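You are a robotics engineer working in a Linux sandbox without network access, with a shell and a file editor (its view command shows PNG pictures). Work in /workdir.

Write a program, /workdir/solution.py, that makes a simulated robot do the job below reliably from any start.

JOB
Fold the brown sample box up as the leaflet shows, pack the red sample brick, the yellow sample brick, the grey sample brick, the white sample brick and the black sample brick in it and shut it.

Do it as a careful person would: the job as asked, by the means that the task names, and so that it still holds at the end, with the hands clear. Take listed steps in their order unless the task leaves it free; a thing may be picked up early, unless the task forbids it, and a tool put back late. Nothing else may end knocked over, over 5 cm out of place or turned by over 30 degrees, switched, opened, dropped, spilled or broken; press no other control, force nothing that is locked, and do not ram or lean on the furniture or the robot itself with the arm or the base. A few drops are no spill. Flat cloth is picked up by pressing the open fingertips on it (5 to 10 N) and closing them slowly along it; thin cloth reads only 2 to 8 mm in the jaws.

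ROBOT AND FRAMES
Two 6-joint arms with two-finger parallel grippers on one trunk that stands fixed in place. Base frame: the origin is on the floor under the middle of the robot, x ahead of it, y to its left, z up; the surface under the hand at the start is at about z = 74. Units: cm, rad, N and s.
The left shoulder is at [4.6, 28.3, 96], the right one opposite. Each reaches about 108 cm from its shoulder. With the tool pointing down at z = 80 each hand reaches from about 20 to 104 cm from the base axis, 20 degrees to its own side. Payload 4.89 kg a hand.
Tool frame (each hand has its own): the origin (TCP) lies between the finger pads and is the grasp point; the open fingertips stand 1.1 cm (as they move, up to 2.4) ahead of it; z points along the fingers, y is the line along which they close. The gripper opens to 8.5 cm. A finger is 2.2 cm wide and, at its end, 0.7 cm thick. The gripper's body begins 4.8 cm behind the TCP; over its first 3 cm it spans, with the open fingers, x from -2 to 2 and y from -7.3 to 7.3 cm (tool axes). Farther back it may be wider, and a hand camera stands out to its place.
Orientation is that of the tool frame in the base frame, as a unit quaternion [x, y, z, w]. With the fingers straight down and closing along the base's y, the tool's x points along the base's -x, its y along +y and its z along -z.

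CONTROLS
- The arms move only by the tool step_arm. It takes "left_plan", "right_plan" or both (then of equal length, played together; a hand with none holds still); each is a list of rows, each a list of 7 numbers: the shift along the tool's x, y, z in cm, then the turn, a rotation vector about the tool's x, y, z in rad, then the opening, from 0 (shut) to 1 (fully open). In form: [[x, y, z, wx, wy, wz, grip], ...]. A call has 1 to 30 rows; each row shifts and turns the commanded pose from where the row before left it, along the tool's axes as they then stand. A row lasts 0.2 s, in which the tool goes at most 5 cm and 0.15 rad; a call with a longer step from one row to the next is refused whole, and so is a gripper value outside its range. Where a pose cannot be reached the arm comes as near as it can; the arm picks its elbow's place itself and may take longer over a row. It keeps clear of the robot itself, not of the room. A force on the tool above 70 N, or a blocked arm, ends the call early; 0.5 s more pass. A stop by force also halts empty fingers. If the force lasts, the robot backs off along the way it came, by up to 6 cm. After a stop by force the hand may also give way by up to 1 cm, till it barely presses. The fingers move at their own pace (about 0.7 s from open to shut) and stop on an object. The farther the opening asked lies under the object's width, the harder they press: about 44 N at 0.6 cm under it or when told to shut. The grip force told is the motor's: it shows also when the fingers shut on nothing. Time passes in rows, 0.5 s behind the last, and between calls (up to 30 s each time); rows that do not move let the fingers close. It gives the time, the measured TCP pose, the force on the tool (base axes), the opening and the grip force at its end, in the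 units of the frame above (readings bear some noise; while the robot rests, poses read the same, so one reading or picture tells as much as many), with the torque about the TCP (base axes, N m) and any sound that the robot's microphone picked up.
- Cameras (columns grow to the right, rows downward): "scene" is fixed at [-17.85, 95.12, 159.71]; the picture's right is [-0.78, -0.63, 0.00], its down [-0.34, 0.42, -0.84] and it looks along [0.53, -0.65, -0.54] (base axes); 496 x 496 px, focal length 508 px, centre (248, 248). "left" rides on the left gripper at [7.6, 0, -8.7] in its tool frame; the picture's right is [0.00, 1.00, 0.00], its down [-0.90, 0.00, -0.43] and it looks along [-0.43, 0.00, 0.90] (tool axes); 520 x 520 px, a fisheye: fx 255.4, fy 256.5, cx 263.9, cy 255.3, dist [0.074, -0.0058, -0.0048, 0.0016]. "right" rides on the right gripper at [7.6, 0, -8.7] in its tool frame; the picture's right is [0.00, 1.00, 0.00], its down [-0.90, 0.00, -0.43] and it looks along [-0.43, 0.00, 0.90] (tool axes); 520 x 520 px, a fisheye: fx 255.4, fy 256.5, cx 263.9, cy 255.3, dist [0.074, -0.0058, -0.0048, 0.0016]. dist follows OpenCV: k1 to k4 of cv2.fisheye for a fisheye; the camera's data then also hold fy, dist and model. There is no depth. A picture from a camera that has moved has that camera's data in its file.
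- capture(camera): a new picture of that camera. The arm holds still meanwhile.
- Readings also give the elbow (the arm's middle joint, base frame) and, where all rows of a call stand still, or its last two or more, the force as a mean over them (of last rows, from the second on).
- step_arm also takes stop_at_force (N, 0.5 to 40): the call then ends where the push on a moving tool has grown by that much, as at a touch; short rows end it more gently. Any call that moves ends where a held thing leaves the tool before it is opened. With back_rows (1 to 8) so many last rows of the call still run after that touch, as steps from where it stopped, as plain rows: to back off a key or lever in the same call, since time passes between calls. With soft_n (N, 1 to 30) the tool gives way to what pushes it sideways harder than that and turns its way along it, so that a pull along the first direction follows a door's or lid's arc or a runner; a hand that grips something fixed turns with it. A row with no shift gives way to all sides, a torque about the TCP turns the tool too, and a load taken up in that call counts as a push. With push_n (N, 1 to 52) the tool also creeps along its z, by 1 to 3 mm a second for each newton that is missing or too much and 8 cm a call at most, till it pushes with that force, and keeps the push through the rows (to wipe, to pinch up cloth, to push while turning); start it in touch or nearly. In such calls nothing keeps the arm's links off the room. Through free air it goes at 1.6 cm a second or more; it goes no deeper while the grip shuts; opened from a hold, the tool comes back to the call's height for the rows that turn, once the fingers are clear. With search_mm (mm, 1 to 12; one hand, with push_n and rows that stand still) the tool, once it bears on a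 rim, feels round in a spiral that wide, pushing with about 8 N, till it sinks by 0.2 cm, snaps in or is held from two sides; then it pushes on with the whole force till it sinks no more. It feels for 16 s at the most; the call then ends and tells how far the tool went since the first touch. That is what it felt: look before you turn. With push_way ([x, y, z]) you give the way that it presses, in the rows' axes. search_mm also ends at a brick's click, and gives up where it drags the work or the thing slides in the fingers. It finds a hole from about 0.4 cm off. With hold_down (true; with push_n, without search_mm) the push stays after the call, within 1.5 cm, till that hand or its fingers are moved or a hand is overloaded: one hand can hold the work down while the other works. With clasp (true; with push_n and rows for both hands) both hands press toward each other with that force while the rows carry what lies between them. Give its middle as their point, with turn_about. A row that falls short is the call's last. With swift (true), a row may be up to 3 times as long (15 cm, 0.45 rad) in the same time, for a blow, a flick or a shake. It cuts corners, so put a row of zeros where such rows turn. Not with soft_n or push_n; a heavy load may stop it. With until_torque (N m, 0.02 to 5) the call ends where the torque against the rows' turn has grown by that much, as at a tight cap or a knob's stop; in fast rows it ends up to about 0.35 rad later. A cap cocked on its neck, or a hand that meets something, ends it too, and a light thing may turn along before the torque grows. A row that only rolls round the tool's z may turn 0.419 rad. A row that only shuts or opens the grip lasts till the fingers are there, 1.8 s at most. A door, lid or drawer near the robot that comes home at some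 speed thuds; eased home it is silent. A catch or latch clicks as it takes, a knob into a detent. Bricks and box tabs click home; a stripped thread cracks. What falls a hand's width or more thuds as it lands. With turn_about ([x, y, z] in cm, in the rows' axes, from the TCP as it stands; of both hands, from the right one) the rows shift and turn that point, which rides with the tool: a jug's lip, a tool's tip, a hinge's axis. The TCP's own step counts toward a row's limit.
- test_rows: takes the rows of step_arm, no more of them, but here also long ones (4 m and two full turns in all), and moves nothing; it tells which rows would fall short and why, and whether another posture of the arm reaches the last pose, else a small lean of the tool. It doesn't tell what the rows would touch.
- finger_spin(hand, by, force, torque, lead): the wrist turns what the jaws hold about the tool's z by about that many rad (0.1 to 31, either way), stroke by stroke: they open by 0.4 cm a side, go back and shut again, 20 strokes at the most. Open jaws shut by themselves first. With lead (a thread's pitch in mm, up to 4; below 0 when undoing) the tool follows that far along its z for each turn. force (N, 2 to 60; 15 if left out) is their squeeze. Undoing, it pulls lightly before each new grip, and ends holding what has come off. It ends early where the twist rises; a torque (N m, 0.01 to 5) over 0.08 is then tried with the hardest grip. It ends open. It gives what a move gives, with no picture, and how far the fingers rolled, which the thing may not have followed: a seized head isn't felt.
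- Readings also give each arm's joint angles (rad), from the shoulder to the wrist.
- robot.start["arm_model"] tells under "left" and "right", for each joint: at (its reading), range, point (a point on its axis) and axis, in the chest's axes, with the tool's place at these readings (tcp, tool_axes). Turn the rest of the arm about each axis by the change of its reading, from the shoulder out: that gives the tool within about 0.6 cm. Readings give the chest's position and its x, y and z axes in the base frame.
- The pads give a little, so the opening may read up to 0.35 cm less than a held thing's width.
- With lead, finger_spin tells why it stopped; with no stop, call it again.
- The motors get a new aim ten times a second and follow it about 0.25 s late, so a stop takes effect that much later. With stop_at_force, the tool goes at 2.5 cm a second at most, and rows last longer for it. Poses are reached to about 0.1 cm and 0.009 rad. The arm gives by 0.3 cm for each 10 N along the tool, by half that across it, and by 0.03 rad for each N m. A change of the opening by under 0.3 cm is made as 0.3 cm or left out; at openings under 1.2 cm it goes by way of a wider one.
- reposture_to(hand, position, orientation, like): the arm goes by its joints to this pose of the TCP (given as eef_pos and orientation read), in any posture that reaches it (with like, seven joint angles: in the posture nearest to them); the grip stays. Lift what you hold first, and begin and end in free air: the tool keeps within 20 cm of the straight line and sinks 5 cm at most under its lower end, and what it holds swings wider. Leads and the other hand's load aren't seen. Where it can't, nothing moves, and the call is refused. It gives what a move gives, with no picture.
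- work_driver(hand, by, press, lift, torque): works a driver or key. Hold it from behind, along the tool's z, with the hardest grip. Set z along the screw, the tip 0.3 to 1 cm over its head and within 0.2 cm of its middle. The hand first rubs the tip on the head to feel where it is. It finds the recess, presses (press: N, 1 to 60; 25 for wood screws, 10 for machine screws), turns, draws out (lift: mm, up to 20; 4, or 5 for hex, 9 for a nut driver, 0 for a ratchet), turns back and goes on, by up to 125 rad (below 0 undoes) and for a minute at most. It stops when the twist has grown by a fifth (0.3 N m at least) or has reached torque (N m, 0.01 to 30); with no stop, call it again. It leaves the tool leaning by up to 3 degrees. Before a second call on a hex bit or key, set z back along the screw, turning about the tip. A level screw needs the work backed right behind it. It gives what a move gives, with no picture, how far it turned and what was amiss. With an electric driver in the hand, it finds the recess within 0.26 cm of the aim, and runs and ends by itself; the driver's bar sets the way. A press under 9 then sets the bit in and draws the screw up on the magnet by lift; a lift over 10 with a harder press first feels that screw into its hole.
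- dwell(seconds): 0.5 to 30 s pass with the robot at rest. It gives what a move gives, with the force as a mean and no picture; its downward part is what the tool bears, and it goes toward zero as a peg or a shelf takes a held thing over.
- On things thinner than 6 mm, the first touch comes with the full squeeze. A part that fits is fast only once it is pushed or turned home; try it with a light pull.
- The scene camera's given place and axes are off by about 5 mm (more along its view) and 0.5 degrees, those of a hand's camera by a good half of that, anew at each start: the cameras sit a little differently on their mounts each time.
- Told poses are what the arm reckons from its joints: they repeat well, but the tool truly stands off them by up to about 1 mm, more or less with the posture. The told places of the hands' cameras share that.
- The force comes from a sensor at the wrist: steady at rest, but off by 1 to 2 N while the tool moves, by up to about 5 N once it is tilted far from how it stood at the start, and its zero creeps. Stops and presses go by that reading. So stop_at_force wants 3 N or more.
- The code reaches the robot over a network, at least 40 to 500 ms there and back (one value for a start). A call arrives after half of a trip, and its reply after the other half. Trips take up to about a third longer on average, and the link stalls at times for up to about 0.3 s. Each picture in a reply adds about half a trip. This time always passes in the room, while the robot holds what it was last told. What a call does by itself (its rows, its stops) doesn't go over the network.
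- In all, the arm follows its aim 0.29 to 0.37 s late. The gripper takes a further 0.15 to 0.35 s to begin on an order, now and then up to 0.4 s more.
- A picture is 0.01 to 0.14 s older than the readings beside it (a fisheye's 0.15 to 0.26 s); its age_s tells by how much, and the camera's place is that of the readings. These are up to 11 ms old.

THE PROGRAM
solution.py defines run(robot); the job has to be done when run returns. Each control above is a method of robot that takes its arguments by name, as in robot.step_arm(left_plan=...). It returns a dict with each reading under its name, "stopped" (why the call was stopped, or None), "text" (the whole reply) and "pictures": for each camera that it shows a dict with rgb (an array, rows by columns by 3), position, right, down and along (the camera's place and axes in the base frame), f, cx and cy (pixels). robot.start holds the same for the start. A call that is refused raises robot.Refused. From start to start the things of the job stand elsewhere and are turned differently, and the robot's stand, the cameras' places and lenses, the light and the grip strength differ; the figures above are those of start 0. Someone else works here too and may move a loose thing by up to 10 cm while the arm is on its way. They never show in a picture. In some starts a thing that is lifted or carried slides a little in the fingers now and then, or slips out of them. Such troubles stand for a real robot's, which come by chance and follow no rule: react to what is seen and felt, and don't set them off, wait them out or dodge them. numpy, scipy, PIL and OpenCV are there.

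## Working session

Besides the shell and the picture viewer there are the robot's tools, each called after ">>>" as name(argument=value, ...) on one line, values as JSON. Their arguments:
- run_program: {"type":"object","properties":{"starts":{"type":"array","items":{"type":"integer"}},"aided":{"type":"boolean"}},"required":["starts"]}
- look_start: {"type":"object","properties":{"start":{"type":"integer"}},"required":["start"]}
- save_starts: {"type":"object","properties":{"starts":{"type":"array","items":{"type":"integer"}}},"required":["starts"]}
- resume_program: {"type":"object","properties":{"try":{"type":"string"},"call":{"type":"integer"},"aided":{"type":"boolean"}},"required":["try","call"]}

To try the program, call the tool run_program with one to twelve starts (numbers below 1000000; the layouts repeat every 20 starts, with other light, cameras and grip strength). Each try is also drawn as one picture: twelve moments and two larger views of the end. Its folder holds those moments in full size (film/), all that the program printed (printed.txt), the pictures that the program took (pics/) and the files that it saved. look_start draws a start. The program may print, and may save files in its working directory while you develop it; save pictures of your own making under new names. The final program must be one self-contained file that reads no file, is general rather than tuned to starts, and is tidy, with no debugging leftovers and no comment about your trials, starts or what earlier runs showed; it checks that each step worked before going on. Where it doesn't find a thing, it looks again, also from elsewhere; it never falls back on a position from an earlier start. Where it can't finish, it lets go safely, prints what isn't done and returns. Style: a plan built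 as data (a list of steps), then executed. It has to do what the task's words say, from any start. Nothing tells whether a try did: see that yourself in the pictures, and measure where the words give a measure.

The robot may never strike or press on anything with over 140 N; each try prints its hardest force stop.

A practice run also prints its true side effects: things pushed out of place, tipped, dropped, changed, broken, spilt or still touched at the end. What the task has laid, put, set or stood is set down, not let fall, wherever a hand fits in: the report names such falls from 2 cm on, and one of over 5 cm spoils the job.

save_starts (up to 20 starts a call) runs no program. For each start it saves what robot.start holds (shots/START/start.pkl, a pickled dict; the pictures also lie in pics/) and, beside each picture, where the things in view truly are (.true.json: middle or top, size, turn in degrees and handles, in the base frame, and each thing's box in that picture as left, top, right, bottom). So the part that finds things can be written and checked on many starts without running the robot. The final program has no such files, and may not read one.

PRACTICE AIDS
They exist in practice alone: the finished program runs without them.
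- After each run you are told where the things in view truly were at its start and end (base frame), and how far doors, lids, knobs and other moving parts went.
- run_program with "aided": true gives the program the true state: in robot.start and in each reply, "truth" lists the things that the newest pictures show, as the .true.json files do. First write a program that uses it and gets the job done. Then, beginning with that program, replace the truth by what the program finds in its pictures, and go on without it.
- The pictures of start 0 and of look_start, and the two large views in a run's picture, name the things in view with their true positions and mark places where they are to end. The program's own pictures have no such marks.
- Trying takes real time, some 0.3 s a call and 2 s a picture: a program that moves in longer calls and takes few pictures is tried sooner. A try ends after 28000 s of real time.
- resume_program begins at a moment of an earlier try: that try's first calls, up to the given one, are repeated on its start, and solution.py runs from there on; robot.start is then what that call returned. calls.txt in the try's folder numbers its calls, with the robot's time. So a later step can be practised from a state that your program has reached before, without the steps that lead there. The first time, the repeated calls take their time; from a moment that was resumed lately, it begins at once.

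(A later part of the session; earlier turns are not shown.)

```bash
cd /workdir && ls && cat build.sh && wc -l src/*.py && cat src/a_base.py
```

```text
__pycache__
build.sh
dev
pics
runs
shots
solution.py
src
start0
tmp
#!/bin/bash
# usage: build.sh [extra files appended for practice]
cd /workdir; cat src/a_base.py src/b_vision.py src/c_motion.py src/d_skills.py src/e_job.py "$@" > solution.py; python3 -m py_compile solution.py && wc -l solution.py
  162 src/a_base.py
  285 src/b_vision.py
  363 src/c_motion.py
  349 src/d_skills.py
  507 src/e_job.py
 1666 total
"""Fold the sample box up, pack the five sample bricks in it and shut it.

Lengths are in cm, angles in degrees. The box has a frame of its own: the origin lies on the table
under the middle of its floor, U points to its right side wall and V to its lid. PLAN, at the end of
this file, lists the steps; run() executes them and checks each one.
"""
import copy
import itertools
import re
from collections import namedtuple

import cv2
import numpy as np
from scipy.optimize import least_squares
from scipy.spatial import cKDTree
from scipy.spatial.distance import cdist
from scipy.spatial.transform import Rotation

TABLE = 74.0
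CARD = 0.25
U, V, Z = np.eye(3)
HANDS = ('left', 'right')
OTHER = {'left': 'right', 'right': 'left'}
SIDE = {-1: 'left', 1: 'right'}


class Trouble(Exception):
    """Something is not as the step needs it."""


# ---------------------------------------------------------------------------------- geometry

def vec(*values):
    return np.array(values, float)


def unit(v):
    return v / np.linalg.norm(v)


def cross(a, b):
    return vec(a[1] * b[2] - a[2] * b[1], a[2] * b[0] - a[0] * b[2], a[0] * b[1] - a[1] * b[0])


def sin(degrees):
    return np.sin(np.radians(degrees))


def cos(degrees):
    return np.cos(np.radians(degrees))


def wrap(degrees):
    return (degrees + 180) % 360 - 180


def turn(axis, degrees):
    """The rotation matrix about a unit axis."""
    k = np.array([[0, -axis[2], axis[1]], [axis[2], 0, -axis[0]], [-axis[1], axis[0], 0]])
    return np.eye(3) + sin(degrees) * k + (1 - cos(degrees)) * k @ k


def frame(z, y):
    """The tool's axes with the fingers pointing along z and closing along y."""
    return np.column_stack([cross(y, z), y, z])


class Place:
    """A frame that lies on the table."""

    def __init__(self, x, y, yaw):
        self.x, self.y, self.yaw = float(x), float(y), float(wrap(yaw))
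        self.origin, self.axes = vec(x, y, TABLE), turn(Z, yaw)

    def to_base(self, points):
        return self.origin + points @ self.axes.T

    def from_base(self, points):
        return (points - self.origin) @ self.axes

    def distance(self, other):
        return np.hypot(self.x - other.x, self.y - other.y)

    def near(self, other, cm, degrees):
        return self.distance(other) < cm and abs(wrap(self.yaw - other.yaw)) < degrees


ROOM = Place(0, 0, 0)


# ------------------------------------------------------------------------ the box and the bricks

def cut_pattern():
    """The blank's panels: name -> (parent, a point on the crease, outward direction, corners)."""
    def strip(v0, half0, v1, half1):
        return [(-half0, v0), (half0, v0), (half1, v1), (-half1, v1)]

    panels = {
        'floor': (None, (0, 0), U, strip(-7.4, 9.65, 7.4, 9.65)),
        'front wall': ('floor', (0, -7.4), -V, strip(-7.4, 9.78, -12.15, 9.78)),
        'wall top': ('front wall', (0, -12.15), -V, strip(-12.15, 9.35, -12.8, 9.35)),
        'inner wall': ('wall top', (0, -12.8), -V, strip(-12.8, 9.35, -17.33, 9.1)),
        'back wall': ('floor', (0, 7.4), V, strip(7.4, 9.65, 12.15, 9.65)),
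        'lid': ('back wall', (0, 12.15), V, strip(12.15, 9.22, 25.85, 9.22)),
        'flap': ('lid', (0, 25.85), V, strip(25.85, 8.65, 29.6, 7.5)),
    }
    halves = {
        'side': ('floor', (9.65, 0), (1, 0), [(9.65, -7.2), (14.25, -7.2), (14.25, 7.2), (9.65, 7.2)]),
        'front ear': ('{} side', (0, -7.2), (0, -1),
                      [(9.95, -7.2), (14.1, -7.2), (14.1, -11.05), (13.1, -13.05), (9.95, -13.05)]),
        'back ear': ('{} side', (0, 7.2), (0, 1),
                     [(9.95, 7.2), (14.1, 7.2), (14.1, 10.5), (13.1, 12.5), (9.95, 12.5)]),
        'tab': ('inner wall', (0, -17.33), (0, -1), [(3.6, -17.33), (7.1, -17.33), (7.1, -17.67), (3.6, -17.67)]),
        'wing': ('lid', (9.22, 0), (1, 0),
                 [(9.22, 12.7), (9.95, 12.85), (10.8, 13.45), (11.7, 14.7), (13, 17), (13, 23.65), (9.22, 25.1)]),
    }
    for side, name in SIDE.items():
        for part, (parent, (u, v), (du, dv), corners) in halves.items():
            panels[f'{name} {part}'] = (parent.format(name), (side * u, v), vec(side * du, dv, 0),
                                        [(side * a, b) for a, b in corners])
    return {name: (parent, vec(*crease, CARD / 2), cross(outward, Z),
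                   np.array([(u, v, z) for z in (0, CARD) for u, v in corners]))
            for name, (parent, crease, outward, corners) in panels.items()}


PANELS = cut_pattern()


def box_solids(place, folds):
    """The corners of each panel in the base frame, with the creases at these angles."""
    frames, solids = {None: (place.axes, place.origin)}, []
    for name, (parent, crease, axis, corners) in PANELS.items():
        axes, origin = frames[parent]
        if folds.get(name):
            folded = axes @ turn(axis, folds[name])
            axes, origin = folded, origin + (axes - folded) @ crease
        frames[name] = axes, origin
        solids.append(origin + corners @ axes.T)
    return solids


def surface(solids):
    """Points spread over convex solids, for telling how near the hands come."""
    points = []
    for corners in solids:
        rim = np.linspace(corners, np.roll(corners, 1, axis=0), 9).reshape(-1, 3)
        points.append(np.linspace(rim, corners.mean(0), 3, endpoint=False).reshape(-1, 3))
    return np.vstack(points)


BRICKS = ('red', 'yellow', 'grey', 'white', 'black')
BRICK_LENGTH = 6.4
BRICK_SECTIONS = ((3.0, 1.9), (1.9, 3.0))


class Brick(namedtuple('Brick', 'place width height')):
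    """A brick that lies on a face or on a long side; its length runs along its place's U."""

    def corners(self):
        return self.place.to_base(np.array(list(itertools.product(
            (-BRICK_LENGTH / 2, BRICK_LENGTH / 2), (-self.width / 2, self.width / 2), (0, self.height)))))
```

```bash
cd /workdir && cat src/b_vision.py
```

```text
# ------------------------------------------------------------------------------------ seeing

# Hues are log(red / green) and log(blue / green), less those of the table in the same picture.
GREEN, BROWN, PLAIN, YELLOW, RED, UNSEEN = range(6)
HUES = np.array([(0, 0), (0.35, -0.12), (0.2, 0.13), (0.39, -0.56), (0.88, -0.14)])


class Grid:
    """Square cells on the table; rows run along the base's x, columns along its y."""

    def __init__(self, middle, half, cell):
        self.low, self.cell = np.asarray(middle[:2], float) - half, cell
        self.shape = tuple(int(2 * h / cell) + 1 for h in np.broadcast_to(half, 2))

    def points(self):
        return self.low + self.cell * np.dstack(np.indices(self.shape))

    def read(self, image, points):
        cells = np.rint((points[..., :2] - self.low) / self.cell).astype(int)
        cells = np.clip(cells, 0, np.array(self.shape) - 1)
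        return image[cells[..., 0], cells[..., 1]]

    def draw(self, solids):
        """The cells that the solids cover."""
        image = np.zeros(self.shape, np.uint8)
        for corners in solids:
            cells = np.rint((corners[:, :2] - self.low)[:, ::-1] / self.cell * 16).astype(np.int32)
            cv2.fillConvexPoly(image, cv2.convexHull(cells), 1, shift=4)
        return image

    def disc(self, radius):
        return cv2.getStructuringElement(cv2.MORPH_ELLIPSE, (2 * round(radius / self.cell) + 1,) * 2)

    def distance_to(self, mask):
        return cv2.distanceTransform((mask == 0).astype(np.uint8), cv2.DIST_L2, 5) * self.cell


class Camera:
    """What is learnt about a hand's camera: how it sits on its mount and how the table looks to it."""

    def __init__(self):
        self.mount = np.zeros(6)
        self.table = None


class View:
    """A hand camera's picture, read as if all that it shows lay on the table."""

    def __init__(self, picture, camera):
        self.picture, self.camera = picture, camera
        logs = np.log(cv2.GaussianBlur(picture['rgb'].astype(np.float32), (0, 0), 0.8) + 4)
        colours = np.dstack([logs[..., 0] - logs[..., 1], logs[..., 2] - logs[..., 1], logs.mean(2)])
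        if camera.table is None:
            rows, columns = colours.shape[:2]
            clear = colours[rows // 16:rows // 2, columns // 5:-columns // 5].reshape(-1, 3)
            table = np.median(clear[clear[:, 0] <= np.percentile(clear[:, 0], 20)], axis=0)
            camera.table = np.median(clear[np.linalg.norm(clear[:, :2] - table[:2], axis=1) < 0.1], axis=0)
        self.colours = colours - camera.table

    def pose(self):
        axes = np.column_stack([self.picture[name] for name in ('right', 'down', 'along')])
        return (self.picture['position'] + axes @ self.camera.mount[:3],
                axes @ Rotation.from_rotvec(self.camera.mount[3:], degrees=True).as_matrix())

    def cast(self, points):
        """Where on the table these points seem to lie."""
        eye = self.pose()[0]
        return eye[:2] + (points[:, :2] - eye[:2]) * (eye[2] - TABLE) / np.maximum(eye[2] - points[:, 2:], 1)

    def rays(self, spots):
        eye, axes = self.pose()
        return (np.insert(spots, 2, TABLE, axis=-1) - eye) @ axes

    def spots(self, rays):
        eye, axes = self.pose()
        return self.cast(eye + rays @ axes.T)

    def read(self, spots):
        """The colours and their kinds at a two-dimensional array of spots on the table."""
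        lens, rays = self.picture, self.rays(spots)
        across = np.hypot(rays[..., 0], rays[..., 1]) + 1e-9
        angle = np.arctan2(across, rays[..., 2])
        scale = angle * np.polyval([*lens['dist'][::-1], 1], angle ** 2) / across
        column = (lens['cx'] + lens['f'] * scale * rays[..., 0]).astype(np.float32)
        row = (lens['cy'] + lens['fy'] * scale * rays[..., 1]).astype(np.float32)
        colours = cv2.remap(self.colours, column, row, cv2.INTER_LINEAR, borderValue=(9, 9, 9))
        misfit = np.linalg.norm(colours[..., None, :2] - HUES, axis=-1)
        kinds = misfit.argmin(-1)
        kinds[(kinds == GREEN) & ((misfit[..., GREEN] > 0.13) | (colours[..., 2] < -1.5))] = UNSEEN
        kinds[(misfit.min(-1) > 0.35) | (angle > 1.02)] = UNSEEN
        return colours, kinds

    def card_map(self, grid):
        """1 where there is card, -1 where there is bare table, else 0."""
        kinds = self.read(grid.points())[1]
        return (kinds == BROWN).astype(np.float32) - (kinds == GREEN)

    def outline(self, solids, reach):
        """Finds the card's edges against the table within reach of the solids' outline."""
        shadows = [self.cast(corners) for corners in solids]
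        corners, first, weights, normals = np.vstack(shadows), 0, [], []
        for shadow in shadows:
            hull = first + cv2.convexHull(shadow.astype(np.float32), returnPoints=False).ravel()
            for a, b in zip(hull, np.roll(hull, -1)):
                along = corners[b] - corners[a]
                length = np.linalg.norm(along)
                for part in np.arange(0.4, length - 0.3, 0.5):
                    weights.append((a, b, part / length))
                    normals.append(vec(along[1], -along[0]) / length)
            first += len(shadow)
        weights, normals = np.array(weights), np.array(normals)
        spots = between(corners, weights)
        grid = Grid(corners.mean(0), np.ptp(corners, axis=0) + 2, 0.1)
        covered = grid.draw(shadows)
        outer = (grid.read(covered, spots + 0.25 * normals) | grid.read(covered, spots + 0.7 * normals)) == 0
        weights, normals, spots = weights[outer], normals[outer], spots[outer]

        offsets = np.arange(-reach - 0.4, reach + 0.41, 0.04)
        colours, kinds = self.read(spots[:, None] + offsets[:, None] * normals[:, None])
        brown = colours[..., 0] - colours[..., 1]
        fall = cv2.filter2D(brown, -1, np.float32([[1] * 6 + [0] + [-1] * 6]) / 6)[:, 10:-10]
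        fall[(kinds[:, :-20] != BROWN) | (kinds[:, 20:] != GREEN)] = 0
        found = fall.max(1) > 0.12
        sharp = np.maximum(fall - 0.8 * fall.max(1, keepdims=True), 0)[found]
        edges = spots[found] + normals[found] * (sharp @ offsets[10:-10] / sharp.sum(1))[:, None]
        return weights[found], normals[found], self.rays(edges)


def between(corners, weights):
    a, b, part = weights[:, 0].astype(int), weights[:, 1].astype(int), weights[:, 2:]
    return corners[a] * (1 - part) + corners[b] * part


def search_box(views, folds, guess, radius, yaws):
    """The place within a radius of the guess where the box's outline suits the views best."""
    grid, best = Grid(guess.origin, radius + 40, 0.5), (-np.inf, guess)
    patch = Grid(guess.origin, 40, 0.5)
    seen = np.clip(sum(view.card_map(grid) for view in views), -1, 1)
    for yaw in yaws:
        shape = patch.draw([views[0].cast(s) for s in box_solids(Place(guess.x, guess.y, yaw), folds)])
        template = 2 * shape.astype(np.float32) - cv2.dilate(shape, patch.disc(2.5))
        scores = cv2.matchTemplate(seen, template, cv2.TM_CCORR)
        row, column = np.unravel_index(scores.argmax(), scores.shape)
        if scores.max() > best[0]:
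            best = scores.max(), Place(guess.x - radius + 0.5 * row, guess.y - radius + 0.5 * column, yaw)
    return best[1]


def search_fold(view, place, folds, name, angles):
    """The one of these angles of a crease that suits the view best."""
    grid = Grid(place.origin, 50, 0.2)
    seen = view.card_map(grid)
    scores = [(seen * grid.draw([view.cast(s) for s in box_solids(place, {**folds, name: angle})])).sum()
              - 2 * abs(angle - folds.get(name, 0)) for angle in angles]
    return float(angles[int(np.argmax(scores))])


def fit_box(views, place, folds, doubts, cameras=()):
    """Fits the box's place, the creases in doubt (name -> degrees) and the cameras' mounts to the views.

    Gives the place, the folds, and how many cm of the outline agree with them.
    """
    names = list(doubts)
    start = np.concatenate([[place.x, place.y, place.yaw], [folds.get(n, 0) for n in names]]
                           + [camera.mount for camera in cameras])
    expected = np.concatenate([start[:3 + len(names)], np.zeros(6 * len(cameras))])
    spread = np.array([3, 3, 10] + [doubts[n] for n in names] + [0.3] * 6 * len(cameras))

    def unpack(values):
        for camera, mount in zip(cameras, values[3 + len(names):].reshape(-1, 6)):
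            camera.mount = mount
        return Place(*values[:3]), {**folds, **dict(zip(names, map(float, values[3:])))}

    def gaps(values):
        corners = np.vstack(box_solids(*unpack(values)))
        return np.concatenate([((view.spots(rays) - between(view.cast(corners), weights)) * normals).sum(1)
                               for view, (weights, normals, rays) in zip(views, edges)])

    values = start
    for reach in (1.6, 0.9, 0.5, 0.3):
        edges = [view.outline(box_solids(*unpack(values)), reach) for view in views]
        values = least_squares(lambda x: np.concatenate([gaps(x), 0.1 * (x - expected) / spread]), values,
                               loss='soft_l1', f_scale=reach / 4, x_scale=spread, max_nfev=12).x
    agreeing = 0.5 * np.sum(np.abs(gaps(values)) < 0.2)
    return (*unpack(values), agreeing)


def misfit(view, solids):
    """The area in square cm in which the view shows table within the solids' outline, or card beside it."""
    grid = Grid(solids[0].mean(0), 50, 0.2)
    seen, shape = view.card_map(grid), grid.draw([view.cast(corners) for corners in solids])
    within, beside = cv2.erode(shape, grid.disc(0.4)), cv2.dilate(shape, grid.disc(5)) - cv2.dilate(shape, grid.disc(0.4))
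    wrong = (within & (seen < 0)) | (beside & (seen > 0))
    return cv2.morphologyEx(wrong, cv2.MORPH_OPEN, grid.disc(0.4)).sum() * grid.cell ** 2


def brick_name(kind, lightness):
    if kind == PLAIN:
        return 'white' if lightness > 0.33 else 'grey' if lightness > -0.3 else 'black'
    return 'red' if kind == RED else 'yellow'


def find_bricks(view):
    """The bricks that lie by themselves under the camera: (how well it is seen, name, brick) for each."""
    eye = view.pose()[0]
    grid, found = Grid(eye, 1.1 * (eye[2] - TABLE), 0.15), []
    colours, kinds = view.read(grid.points())
    ground = np.isin(kinds, (GREEN, BROWN))
    for kind in (RED, YELLOW, PLAIN):
        mask = cv2.morphologyEx((kinds == kind).astype(np.uint8), cv2.MORPH_CLOSE, grid.disc(0.2))
        mask = cv2.morphologyEx(mask, cv2.MORPH_OPEN, grid.disc(0.3))
        for contour in cv2.findContours(mask, cv2.RETR_LIST, cv2.CHAIN_APPROX_SIMPLE)[0]:
            if not 9 < cv2.contourArea(contour) * grid.cell ** 2 < 70:
                continue
            hull = grid.low + grid.cell * cv2.convexHull(contour)[:, 0, ::-1]
            blob = grid.draw([hull])
            ring = cv2.dilate(blob, grid.disc(1.2)) > cv2.dilate(blob, grid.disc(0.5))
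            if ground[ring].mean() < 0.75 or mask[blob > 0].mean() < 0.7:
                continue
            fit, brick = fit_brick(view, hull)
            if fit > 0.72:
                lightness = (np.percentile(colours[blob > 0, 2], 65)
                             - np.median((colours[..., 2] - 0.23 * (kinds == BROWN))[ring & ground]))
                found.append((fit - np.linalg.norm(eye - brick.place.origin) / 200, brick_name(kind, lightness), brick))
    return found


def fit_brick(view, hull):
    """The brick whose outline overlaps the hull most, and that overlap."""
    def area_and_middle(polygon):
        m = cv2.moments(polygon)
        return m['m00'], vec(m['m10'], m['m01']) / m['m00']

    hull = hull.astype(np.float32)
    area, middle = area_and_middle(hull)

    def attempt(yaw, section):
        centre = middle
        for _ in range(3):
            brick = Brick(Place(*centre, yaw), *section)
            shadow = cv2.convexHull(view.cast(brick.corners()).astype(np.float32))
            size, seen = area_and_middle(shadow)
            centre = centre + 0.92 * (middle - seen)
        shared = cv2.intersectConvexConvex(hull, shadow)[0]
        return shared / (area + size - shared) - 0.03 * (section != BRICK_SECTIONS[0]), brick

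    (_, _), (a, b), slant = cv2.minAreaRect(hull)
    yaw = slant if a > b else slant + 90
    return max((attempt(yaw + change, section) for section in BRICK_SECTIONS for change in range(-15, 16)),
               key=lambda result: result[0])


class Ground:
    """Where the table is, and where the leaflet may stand: wherever no bare table was seen."""

    TALL, STEEP = 28, 3

    def __init__(self, views, solids):
        self.grid = grid = Grid((60, 0), vec(60, 90), 0.5)
        if views:
            bare = np.any([view.read(grid.points())[1] == GREEN for view in views], axis=0).astype(np.uint8)
            _, labels, stats, _ = cv2.connectedComponentsWithStats(cv2.morphologyEx(bare, cv2.MORPH_OPEN, grid.disc(1.5)))
            bare = (labels > 0) & (stats[labels, cv2.CC_STAT_AREA] > 800)
            table = grid.draw([grid.points()[bare]])
            ahead = cv2.erode(np.maximum.accumulate(table, axis=0), grid.disc(4))
            hidden = (ahead > (bare | grid.draw(solids))).astype(np.uint8)
            blocked = hidden & cv2.dilate(cv2.morphologyEx(hidden, cv2.MORPH_OPEN, grid.disc(5)), grid.disc(2.5))
        else:
            table = np.zeros(grid.shape, np.uint8)
            blocked = grid.points()[..., 0] > 25
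        heights = blocked * np.minimum(self.TALL, 2 + self.STEEP * grid.cell * np.cumsum(blocked, axis=0))
        spots, heights = grid.points()[::3, ::3], heights[::3, ::3]
        self.obstacles = cKDTree(np.vstack([[(0, 0, 0)]] + [np.insert(spots[heights > z], 2, TABLE + z, axis=1)
                                                             for z in np.arange(0, self.TALL, 1.5)]))
        self.to_edge = grid.distance_to(1 - table)

    def inside(self, points):
        """How far the points lie within the table's edge."""
        return self.grid.read(self.to_edge, points)

    def clearance(self, points):
        """How far the points are from all that may stand on the table, up to 20."""
        return np.minimum(self.obstacles.query(points, distance_upper_bound=20)[0] - 1, 20)
```

```bash
cd /workdir && cat src/c_motion.py
```

```text
# ------------------------------------------------------------------------------------ moving

OPEN = 8.5
LENS = vec(7.6, 0, -8.7)
Pose = namedtuple('Pose', 'p R width')


def tip_depth(width):
    """How far the fingertips stand ahead of the TCP; the fingers swing on an arc."""
    return 2.43 - 5.715 * (1 - np.sqrt(1 - ((width / 2 - 0.6) / 5.715) ** 2))


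def pose(tip, R, width, finger=0):
    """The pose that puts a fingertip's inner edge (finger -1 or 1, along the tool's y) or their middle at tip."""
    return Pose(tip - R @ vec(0, finger * width / 2, tip_depth(width)), R, width)


def tip_of(at):
    return at.p + at.R[:, 2] * tip_depth(min(at.width, OPEN))


def shifted(at, shift):
    return at._replace(p=at.p + shift)


def opened(at, width):
    return at._replace(width=width)


def rotation_between(a, b):
    return Rotation.from_matrix(a.R.T @ b.R).as_rotvec()


class Arm:
    """One arm's kinematics, elbow up, and its bulk as spheres."""

    JOINTS = [0, 1, 3, 4, 5, 6]

    def __init__(self, model, start):
        chest, origin = np.array(start['chest axes'], float).T, vec(*start['chest position'])
        self.rest, self.limits = np.array(model['at'])[self.JOINTS], np.array(model['range'])[self.JOINTS]
        self.points = np.array(model['point'])[self.JOINTS] @ chest.T + origin
        self.axes = np.array([unit(a) for a in np.array(model['axis'])[self.JOINTS]]) @ chest.T
        self.p = chest @ model['tcp'] + origin
        self.R = Rotation.from_matrix(chest @ np.array(model['tool_axes']).T).as_matrix()
        self.hand_length = (self.p - self.points[4]) @ self.R[:, 2]
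        wrist, normal = self.wrist(self), self.axes[1]
        self.offset, self.drop = (wrist - self.points[0]) @ normal, (wrist - self.points[3]) @ self.axes[4]
        self.sense = np.sign(cross(normal, self.R[:, 2]) @ self.axes[4])
        self.links = np.diff(self.points[1:4], axis=0)
        self.lengths = [np.linalg.norm(cross(link, normal)) for link in self.links]

    def wrist(self, at):
        return at.p - self.hand_length * at.R[:, 2]

    def forward(self, joints):
        """The TCP's position, the tool's axes and a point on each joint's axis."""
        R, shift, points = np.eye(3), np.zeros(3), []
        for point, axis, change in zip(self.points, self.axes, np.degrees(joints - self.rest)):
            points.append(R @ point + shift)
            R = R @ turn(axis, change)
            shift = points[-1] - R @ point
        return R @ self.p + shift, R @ self.R, points

    def inverse(self, at):
        """The joint angles for a pose, or None."""
        z, reach = at.R[:, 2], self.wrist(at) - self.points[0]
        level = reach * vec(1, 1, 0)
        if level @ level < (abs(self.offset) + 3) ** 2:
            return None
        normal = unit(self.offset * level + np.sqrt(level @ level - self.offset ** 2) * cross(Z, level))
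        pitch = self.sense * unit(cross(normal, z))
        span = reach - self.drop * pitch
        span -= normal * (span @ normal)
        upper, lower = self.lengths
        bend = (upper ** 2 + span @ span - lower ** 2) / (2 * upper * np.linalg.norm(span))
        if abs(bend) >= 1:
            return None
        elbow = upper * turn(normal, -np.degrees(np.arccos(bend))) @ unit(span)
        R, joints = np.eye(3), []
        for axis, old, new in zip(self.axes, (self.axes[1], *self.links, self.axes[4], self.R[:, 2], self.R[:, 0]),
                                  (normal, elbow, span - elbow, pitch, z, at.R[:, 0])):
            k, old = R @ axis, R @ old
            joints.append(np.arctan2(k @ cross(old, new), old @ new - (k @ old) * (k @ new)))
            R = R @ turn(axis, np.degrees(joints[-1]))
        middle = self.limits.mean(1)
        return middle + np.radians(wrap(np.degrees(self.rest + joints - middle)))

    def slack(self, joints):
        """How many radians the joints are from their ends, or the wrist from lying straight."""
        return min(*(joints - self.limits[:, 0]), *(self.limits[:, 1] - joints), joints[4] - 0.15)

    def spheres(self, at, joints):
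        """Rows of (x, y, z, radius) that fill the arm."""
        _, shoulder, elbow, first, second, _ = points = self.forward(joints)[2]
        wrist, outer = self.wrist(at), elbow + 0.95 * (shoulder - points[0])
        return chain((shoulder, outer, 5.5, 11), (outer, elbow, 6, 4), (elbow, first, 4.2, 13),
                     (first - 0.2 * (second - first), second, 4.2, 5), (second - 0.2 * (wrist - second), wrist, 4.2, 5))


def chain(*rods):
    return np.vstack([np.column_stack([np.linspace(a, b, count), np.full(count, radius)])
                      for a, b, radius, count in rods])


HAND_SPHERES = chain(((0, 0, -26), (0, 0, -11), 4.2, 6), ((0, -3, -7), (0, 3, -7), 2.4, 3),
                     ((8, 0, -9), (-4.5, 0, -11), 2.6, 6))


def hand_spheres(at):
    half, depth = at.width / 2, tip_depth(min(at.width, OPEN))
    fingers = [(x, side * y, z, radius) for side in (-1, 1) for x, y, z, radius in (
        (-0.55, half + 0.35, depth - 0.55, 0.55), (0.55, half + 0.35, depth - 0.55, 0.55),
        (0, half + 0.4, depth - 2, 1.0), (0, half + 1.2, depth - 4.2, 1.3), (0, half / 4 + 4.2, -5.5, 2))]
    spheres = np.vstack([HAND_SPHERES, fingers])
    spheres[:, :3] = at.p + spheres[:, :3] @ at.R.T
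    return spheres


class Scene:
    """What is known of the things on the table."""

    def __init__(self):
        self.box, self.folds, self.bricks, self.ground = None, {}, {}, Ground([], [])

    def solids(self):
        return box_solids(self.box, self.folds) if self.box else []

    def has_room_at(self, place, overhang=0.0):
        """Whether the box would stand on the table there, clear of all that is tall."""
        solids = box_solids(place, self.folds)
        floor = solids[0] + (place.origin - solids[0]) * overhang
        return self.ground.inside(floor).min() > 0.5 and self.ground.clearance(np.vstack(solids)).min() > 1.5

    def raised_points(self, without=None):
        """Points on all of the box and the loose bricks that stands up from the table."""
        solids = self.solids() + [brick.corners() for name, brick in self.bricks.items() if name != without]
        points = surface(solids) if solids else np.zeros((0, 3))
        return points[points[:, 2] > TABLE + 0.6]


class Hands:
    """Moves the hands through poses that are given in the box's frame, unless another place is named."""

    def __init__(self, robot, scene):
        self.robot, self.scene, self.reading = robot, scene, robot.start
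        self.arms = {hand: Arm(robot.start['arm_model'][hand], robot.start) for hand in HANDS}
        self.aims = {hand: self.measured(hand) for hand in HANDS}
        self.heard = ''

    def measured(self, hand):
        return Pose(vec(*self.reading[hand + '_eef_pos']),
                    Rotation.from_quat(self.reading[hand + '_orientation']).as_matrix(), self.opening(hand))

    def opening(self, hand):
        return self.reading[hand + '_opening']

    def holds(self, hand, size):
        return abs(self.opening(hand) - size) < 0.7

    def settle(self, hand):
        """Goes on from where the hand truly is."""
        self.aims[hand] = opened(self.measured(hand), self.aims[hand].width)

    def to_base(self, at, place=None):
        place = place or self.scene.box
        return Pose(place.to_base(at.p), place.axes @ at.R, at.width)

    def to_box(self, at):
        return Pose(self.scene.box.from_base(at.p), self.scene.box.axes.T @ at.R, at.width)

    def aim(self, hand):
        return self.to_box(self.aims[hand])

    def felt_tip(self, hand):
        return tip_of(self.to_box(self.measured(hand)))

    def move(self, hand, poses, step=4.5, place=None, **options):
        return self.play({hand: [self.to_base(at, place) for at in poses]}, step, **options)

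    def move_both(self, paths, step):
        self.play({hand: [self.to_base(at) for at in poses] for hand, poses in paths.items()}, step)

    def shift(self, hand, shifts, step=4.5, **options):
        """Moves by each of the shifts from where the hand is aimed now."""
        return self.move(hand, [shifted(self.aim(hand), shift) for shift in shifts], step, **options)

    def grip(self, hand, width, rows=4):
        self.play({hand: [opened(self.aims[hand], width)] * rows}, 1)

    def push(self, hand, force, poses, **options):
        """Goes through the poses while the hand creeps along the force to keep it up."""
        way, newtons = self.scene.box.axes @ unit(force), float(np.linalg.norm(force))
        self.move(hand, poses, push_n=newtons, push_way=(self.aims[hand].R.T @ way).tolist(), **options)
        aim = self.aims[hand]
        give = 0.015 * newtons * (1 + abs(way @ aim.R[:, 2]))
        self.aims[hand] = shifted(aim, way * ((self.measured(hand).p - aim.p) @ way + give))

    def press(self, hand, force, rows, **options):
        self.push(hand, force, [self.aim(hand)] * rows, **options)

    def wait(self, seconds):
        self.reading = self.robot.dwell(seconds=seconds)

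    def divide(self, paths, step):
        """Cuts the hands' paths into rows, in step with each other: a list of {hand: pose}."""
        rows, last = [], {hand: self.aims[hand] for hand in paths}
        for poses in zip(*paths.values()):
            goal = dict(zip(paths, poses))
            turns = {hand: rotation_between(last[hand], goal[hand]) for hand in paths}
            count = max(int(max(np.linalg.norm(goal[hand].p - last[hand].p) / step,
                                np.linalg.norm(turns[hand]) / 0.145) + 0.999) for hand in paths) or 1
            for part in np.arange(1, count + 1) / count:
                rows.append({hand: Pose(at.p + part * (goal[hand].p - at.p),
                                        at.R @ Rotation.from_rotvec(part * turns[hand]).as_matrix(), goal[hand].width)
                             for hand, at in last.items()})
            last = goal
        return rows

    def play(self, paths, step, **options):
        """Plays paths of poses in the base frame. Tells whether a touch that was asked for ended them."""
        rows = self.divide(paths, step)
        while rows:
            batch, rows = rows[:30], rows[30:]
            plans = {}
            for hand in paths:
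                poses = [self.aims[hand]] + [row[hand] for row in batch]
                plans[hand + '_plan'] = [[*map(float, a.R.T @ (b.p - a.p)), *map(float, rotation_between(a, b)),
                                          float(min(b.width / OPEN, 1))] for a, b in zip(poses, poses[1:])]
            self.reading = self.robot.step_arm(**plans, **options)
            self.aims.update(batch[-1])
            text = self.reading['text']
            self.heard += ' '.join(re.findall('heard.*', text))
            if not self.reading['stopped'] and 'out of reach' not in text:
                continue
            for hand in paths:
                self.settle(hand)
            if 'as much as was asked' in text:
                return True
            if 'left the tool' not in text:
                raise Trouble('an arm was held up: ' + ' '.join(re.findall('.*(?:stopped|out of reach).*', text)))
            rows = batch[int(re.search(r'stopped in row (\d+)', text).group(1)):] + rows
            rows = self.divide({hand: [row[hand] for row in rows or batch[-1:]] for hand in paths}, 4.5)
        return False

    def rise(self, hand, height):
        """Lifts the fingertips straight up to a height over the table."""
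        aim = self.aims[hand]
        if tip_of(aim)[2] < TABLE + height - 0.1:
            self.play({hand: [shifted(aim, Z * (TABLE + height - tip_of(aim)[2]))]}, 4.5)

    def reach(self, hand, goal, place=None, heights=(10, 17, 24, 32), room=0.8):
        """Goes up, across and down to a pose, as low over the things on the table as is safe."""
        goal, points = self.to_base(goal, place), self.scene.raised_points()
        for height, straight in itertools.product(heights, (True, False)):
            trial = self.rehearse(Hands.rise, hand, height)
            path = trial and trial.route(hand, goal, height, straight)
            trial = path and trial.rehearse(Rehearsal.play, {hand: path}, 4.5)
            if trial and trial.gap_to(points) > room:
                self.rise(hand, height)
                self.settle(hand)
                self.play({hand: path}, 4.5)
                self.settle(hand)
                self.play({hand: [goal]}, 4.5)
                return
        raise Trouble(f'the {hand} hand has no free way')

    def route(self, hand, goal, height, straight):
        """Poses to above the goal: the joints turn evenly, and with straight the tips keep to a line."""
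        arm, start = self.arms[hand], self.aims[hand]
        goal = shifted(goal, Z * max(0, TABLE + height - tip_of(goal)[2]))
        first, last = arm.inverse(start), arm.inverse(goal)
        if first is None or last is None:
            return None
        path = []
        for part in np.linspace(0, 1, int(np.abs(last - first).max() / 0.125) + 2)[1:-1]:
            p, R, _ = arm.forward(first + part * (last - first))
            line = start.p + part * (goal.p - start.p)
            path.append(Pose(line if straight else vec(p[0], p[1], max(p[2], line[2])), R, goal.width))
        return path + [goal]

    def rehearse(self, skill, *arguments):
        """Goes through a skill in thought. Gives the rehearsal, or None if the arms can't do it."""
        rehearsal = Rehearsal(self)
        try:
            skill(rehearsal, *arguments)
        except Trouble:
            return None
        return rehearsal

    def choose(self, skill, options, enough=0.0, avoid=()):
        """The first options that leave the arms enough room for a skill, or else those that leave the most."""
        best, most = None, -1
        for arguments in options:
            rehearsal = self.rehearse(skill, *arguments)
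            if rehearsal and rehearsal.room > most and rehearsal.gap_to(avoid) > 0:
                best, most = arguments, rehearsal.room
                if most >= enough:
                    break
        if best is None:
            raise Trouble(f'the arms have no room to {skill.__name__.replace("_", " ")}')
        return best

    def perform(self, skill, options, enough=0.0, avoid=()):
        skill(self, *self.choose(skill, options, enough, avoid))


class Rehearsal(Hands):
    """Hands that move only in thought, and keep the space that they sweep and the least room that is left."""

    def __init__(self, hands):
        self.arms, self.aims, self.scene = hands.arms, dict(hands.aims), copy.copy(hands.scene)
        self.scene.folds, self.scene.bricks = dict(self.scene.folds), dict(self.scene.bricks)
        self.swept, self.room, self.bulks = [], np.inf, {}

    def measured(self, hand):
        return self.aims[hand]

    def opening(self, hand):
        return self.aims[hand].width

    def holds(self, hand, size):
        return True

    def push(self, hand, force, poses, **options):
        self.move(hand, poses[-1:])

    def wait(self, seconds):
        pass

    def bulk(self, hand):
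        at, arm = self.aims[hand], self.arms[hand]
        if self.bulks.get(hand, [None])[0] is not at:
            joints = arm.inverse(at)
            if joints is None:
                raise Trouble('out of reach')
            own = hand_spheres(at)
            self.bulks[hand] = at, own, np.vstack([own, arm.spheres(at, joints)]), arm.slack(joints)
        return self.bulks[hand][1:]

    def play(self, paths, step, **options):
        for row in self.divide(paths, 4.5):
            self.aims.update(row)
            for hand in row:
                own, whole, slack = self.bulk(hand)
                other = self.bulk(OTHER[hand])[1]
                self.swept.append(own)
                self.room = min(self.room, 20 * (slack - 0.06),
                                np.min(cdist(whole[:, :3], other[:, :3]) - whole[:, 3:] - other[:, 3]) - 0.5,
                                np.min(self.scene.ground.clearance(whole[:, :3]) - whole[:, 3]) - 1.5,
                                4 * (np.min((whole[:, 2] - whole[:, 3])[whole[:, 3] > 2]) - TABLE - 0.5))
                if self.room < 0:
                    raise Trouble('no room')
        return False

    def gap_to(self, points):
        """How near the hands came to any of the points."""
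        if not len(points) or not self.swept:
            return np.inf
        spheres = np.vstack(self.swept)
        return np.min(cKDTree(points).query(spheres[:, :3])[0] - spheres[:, 3])
```

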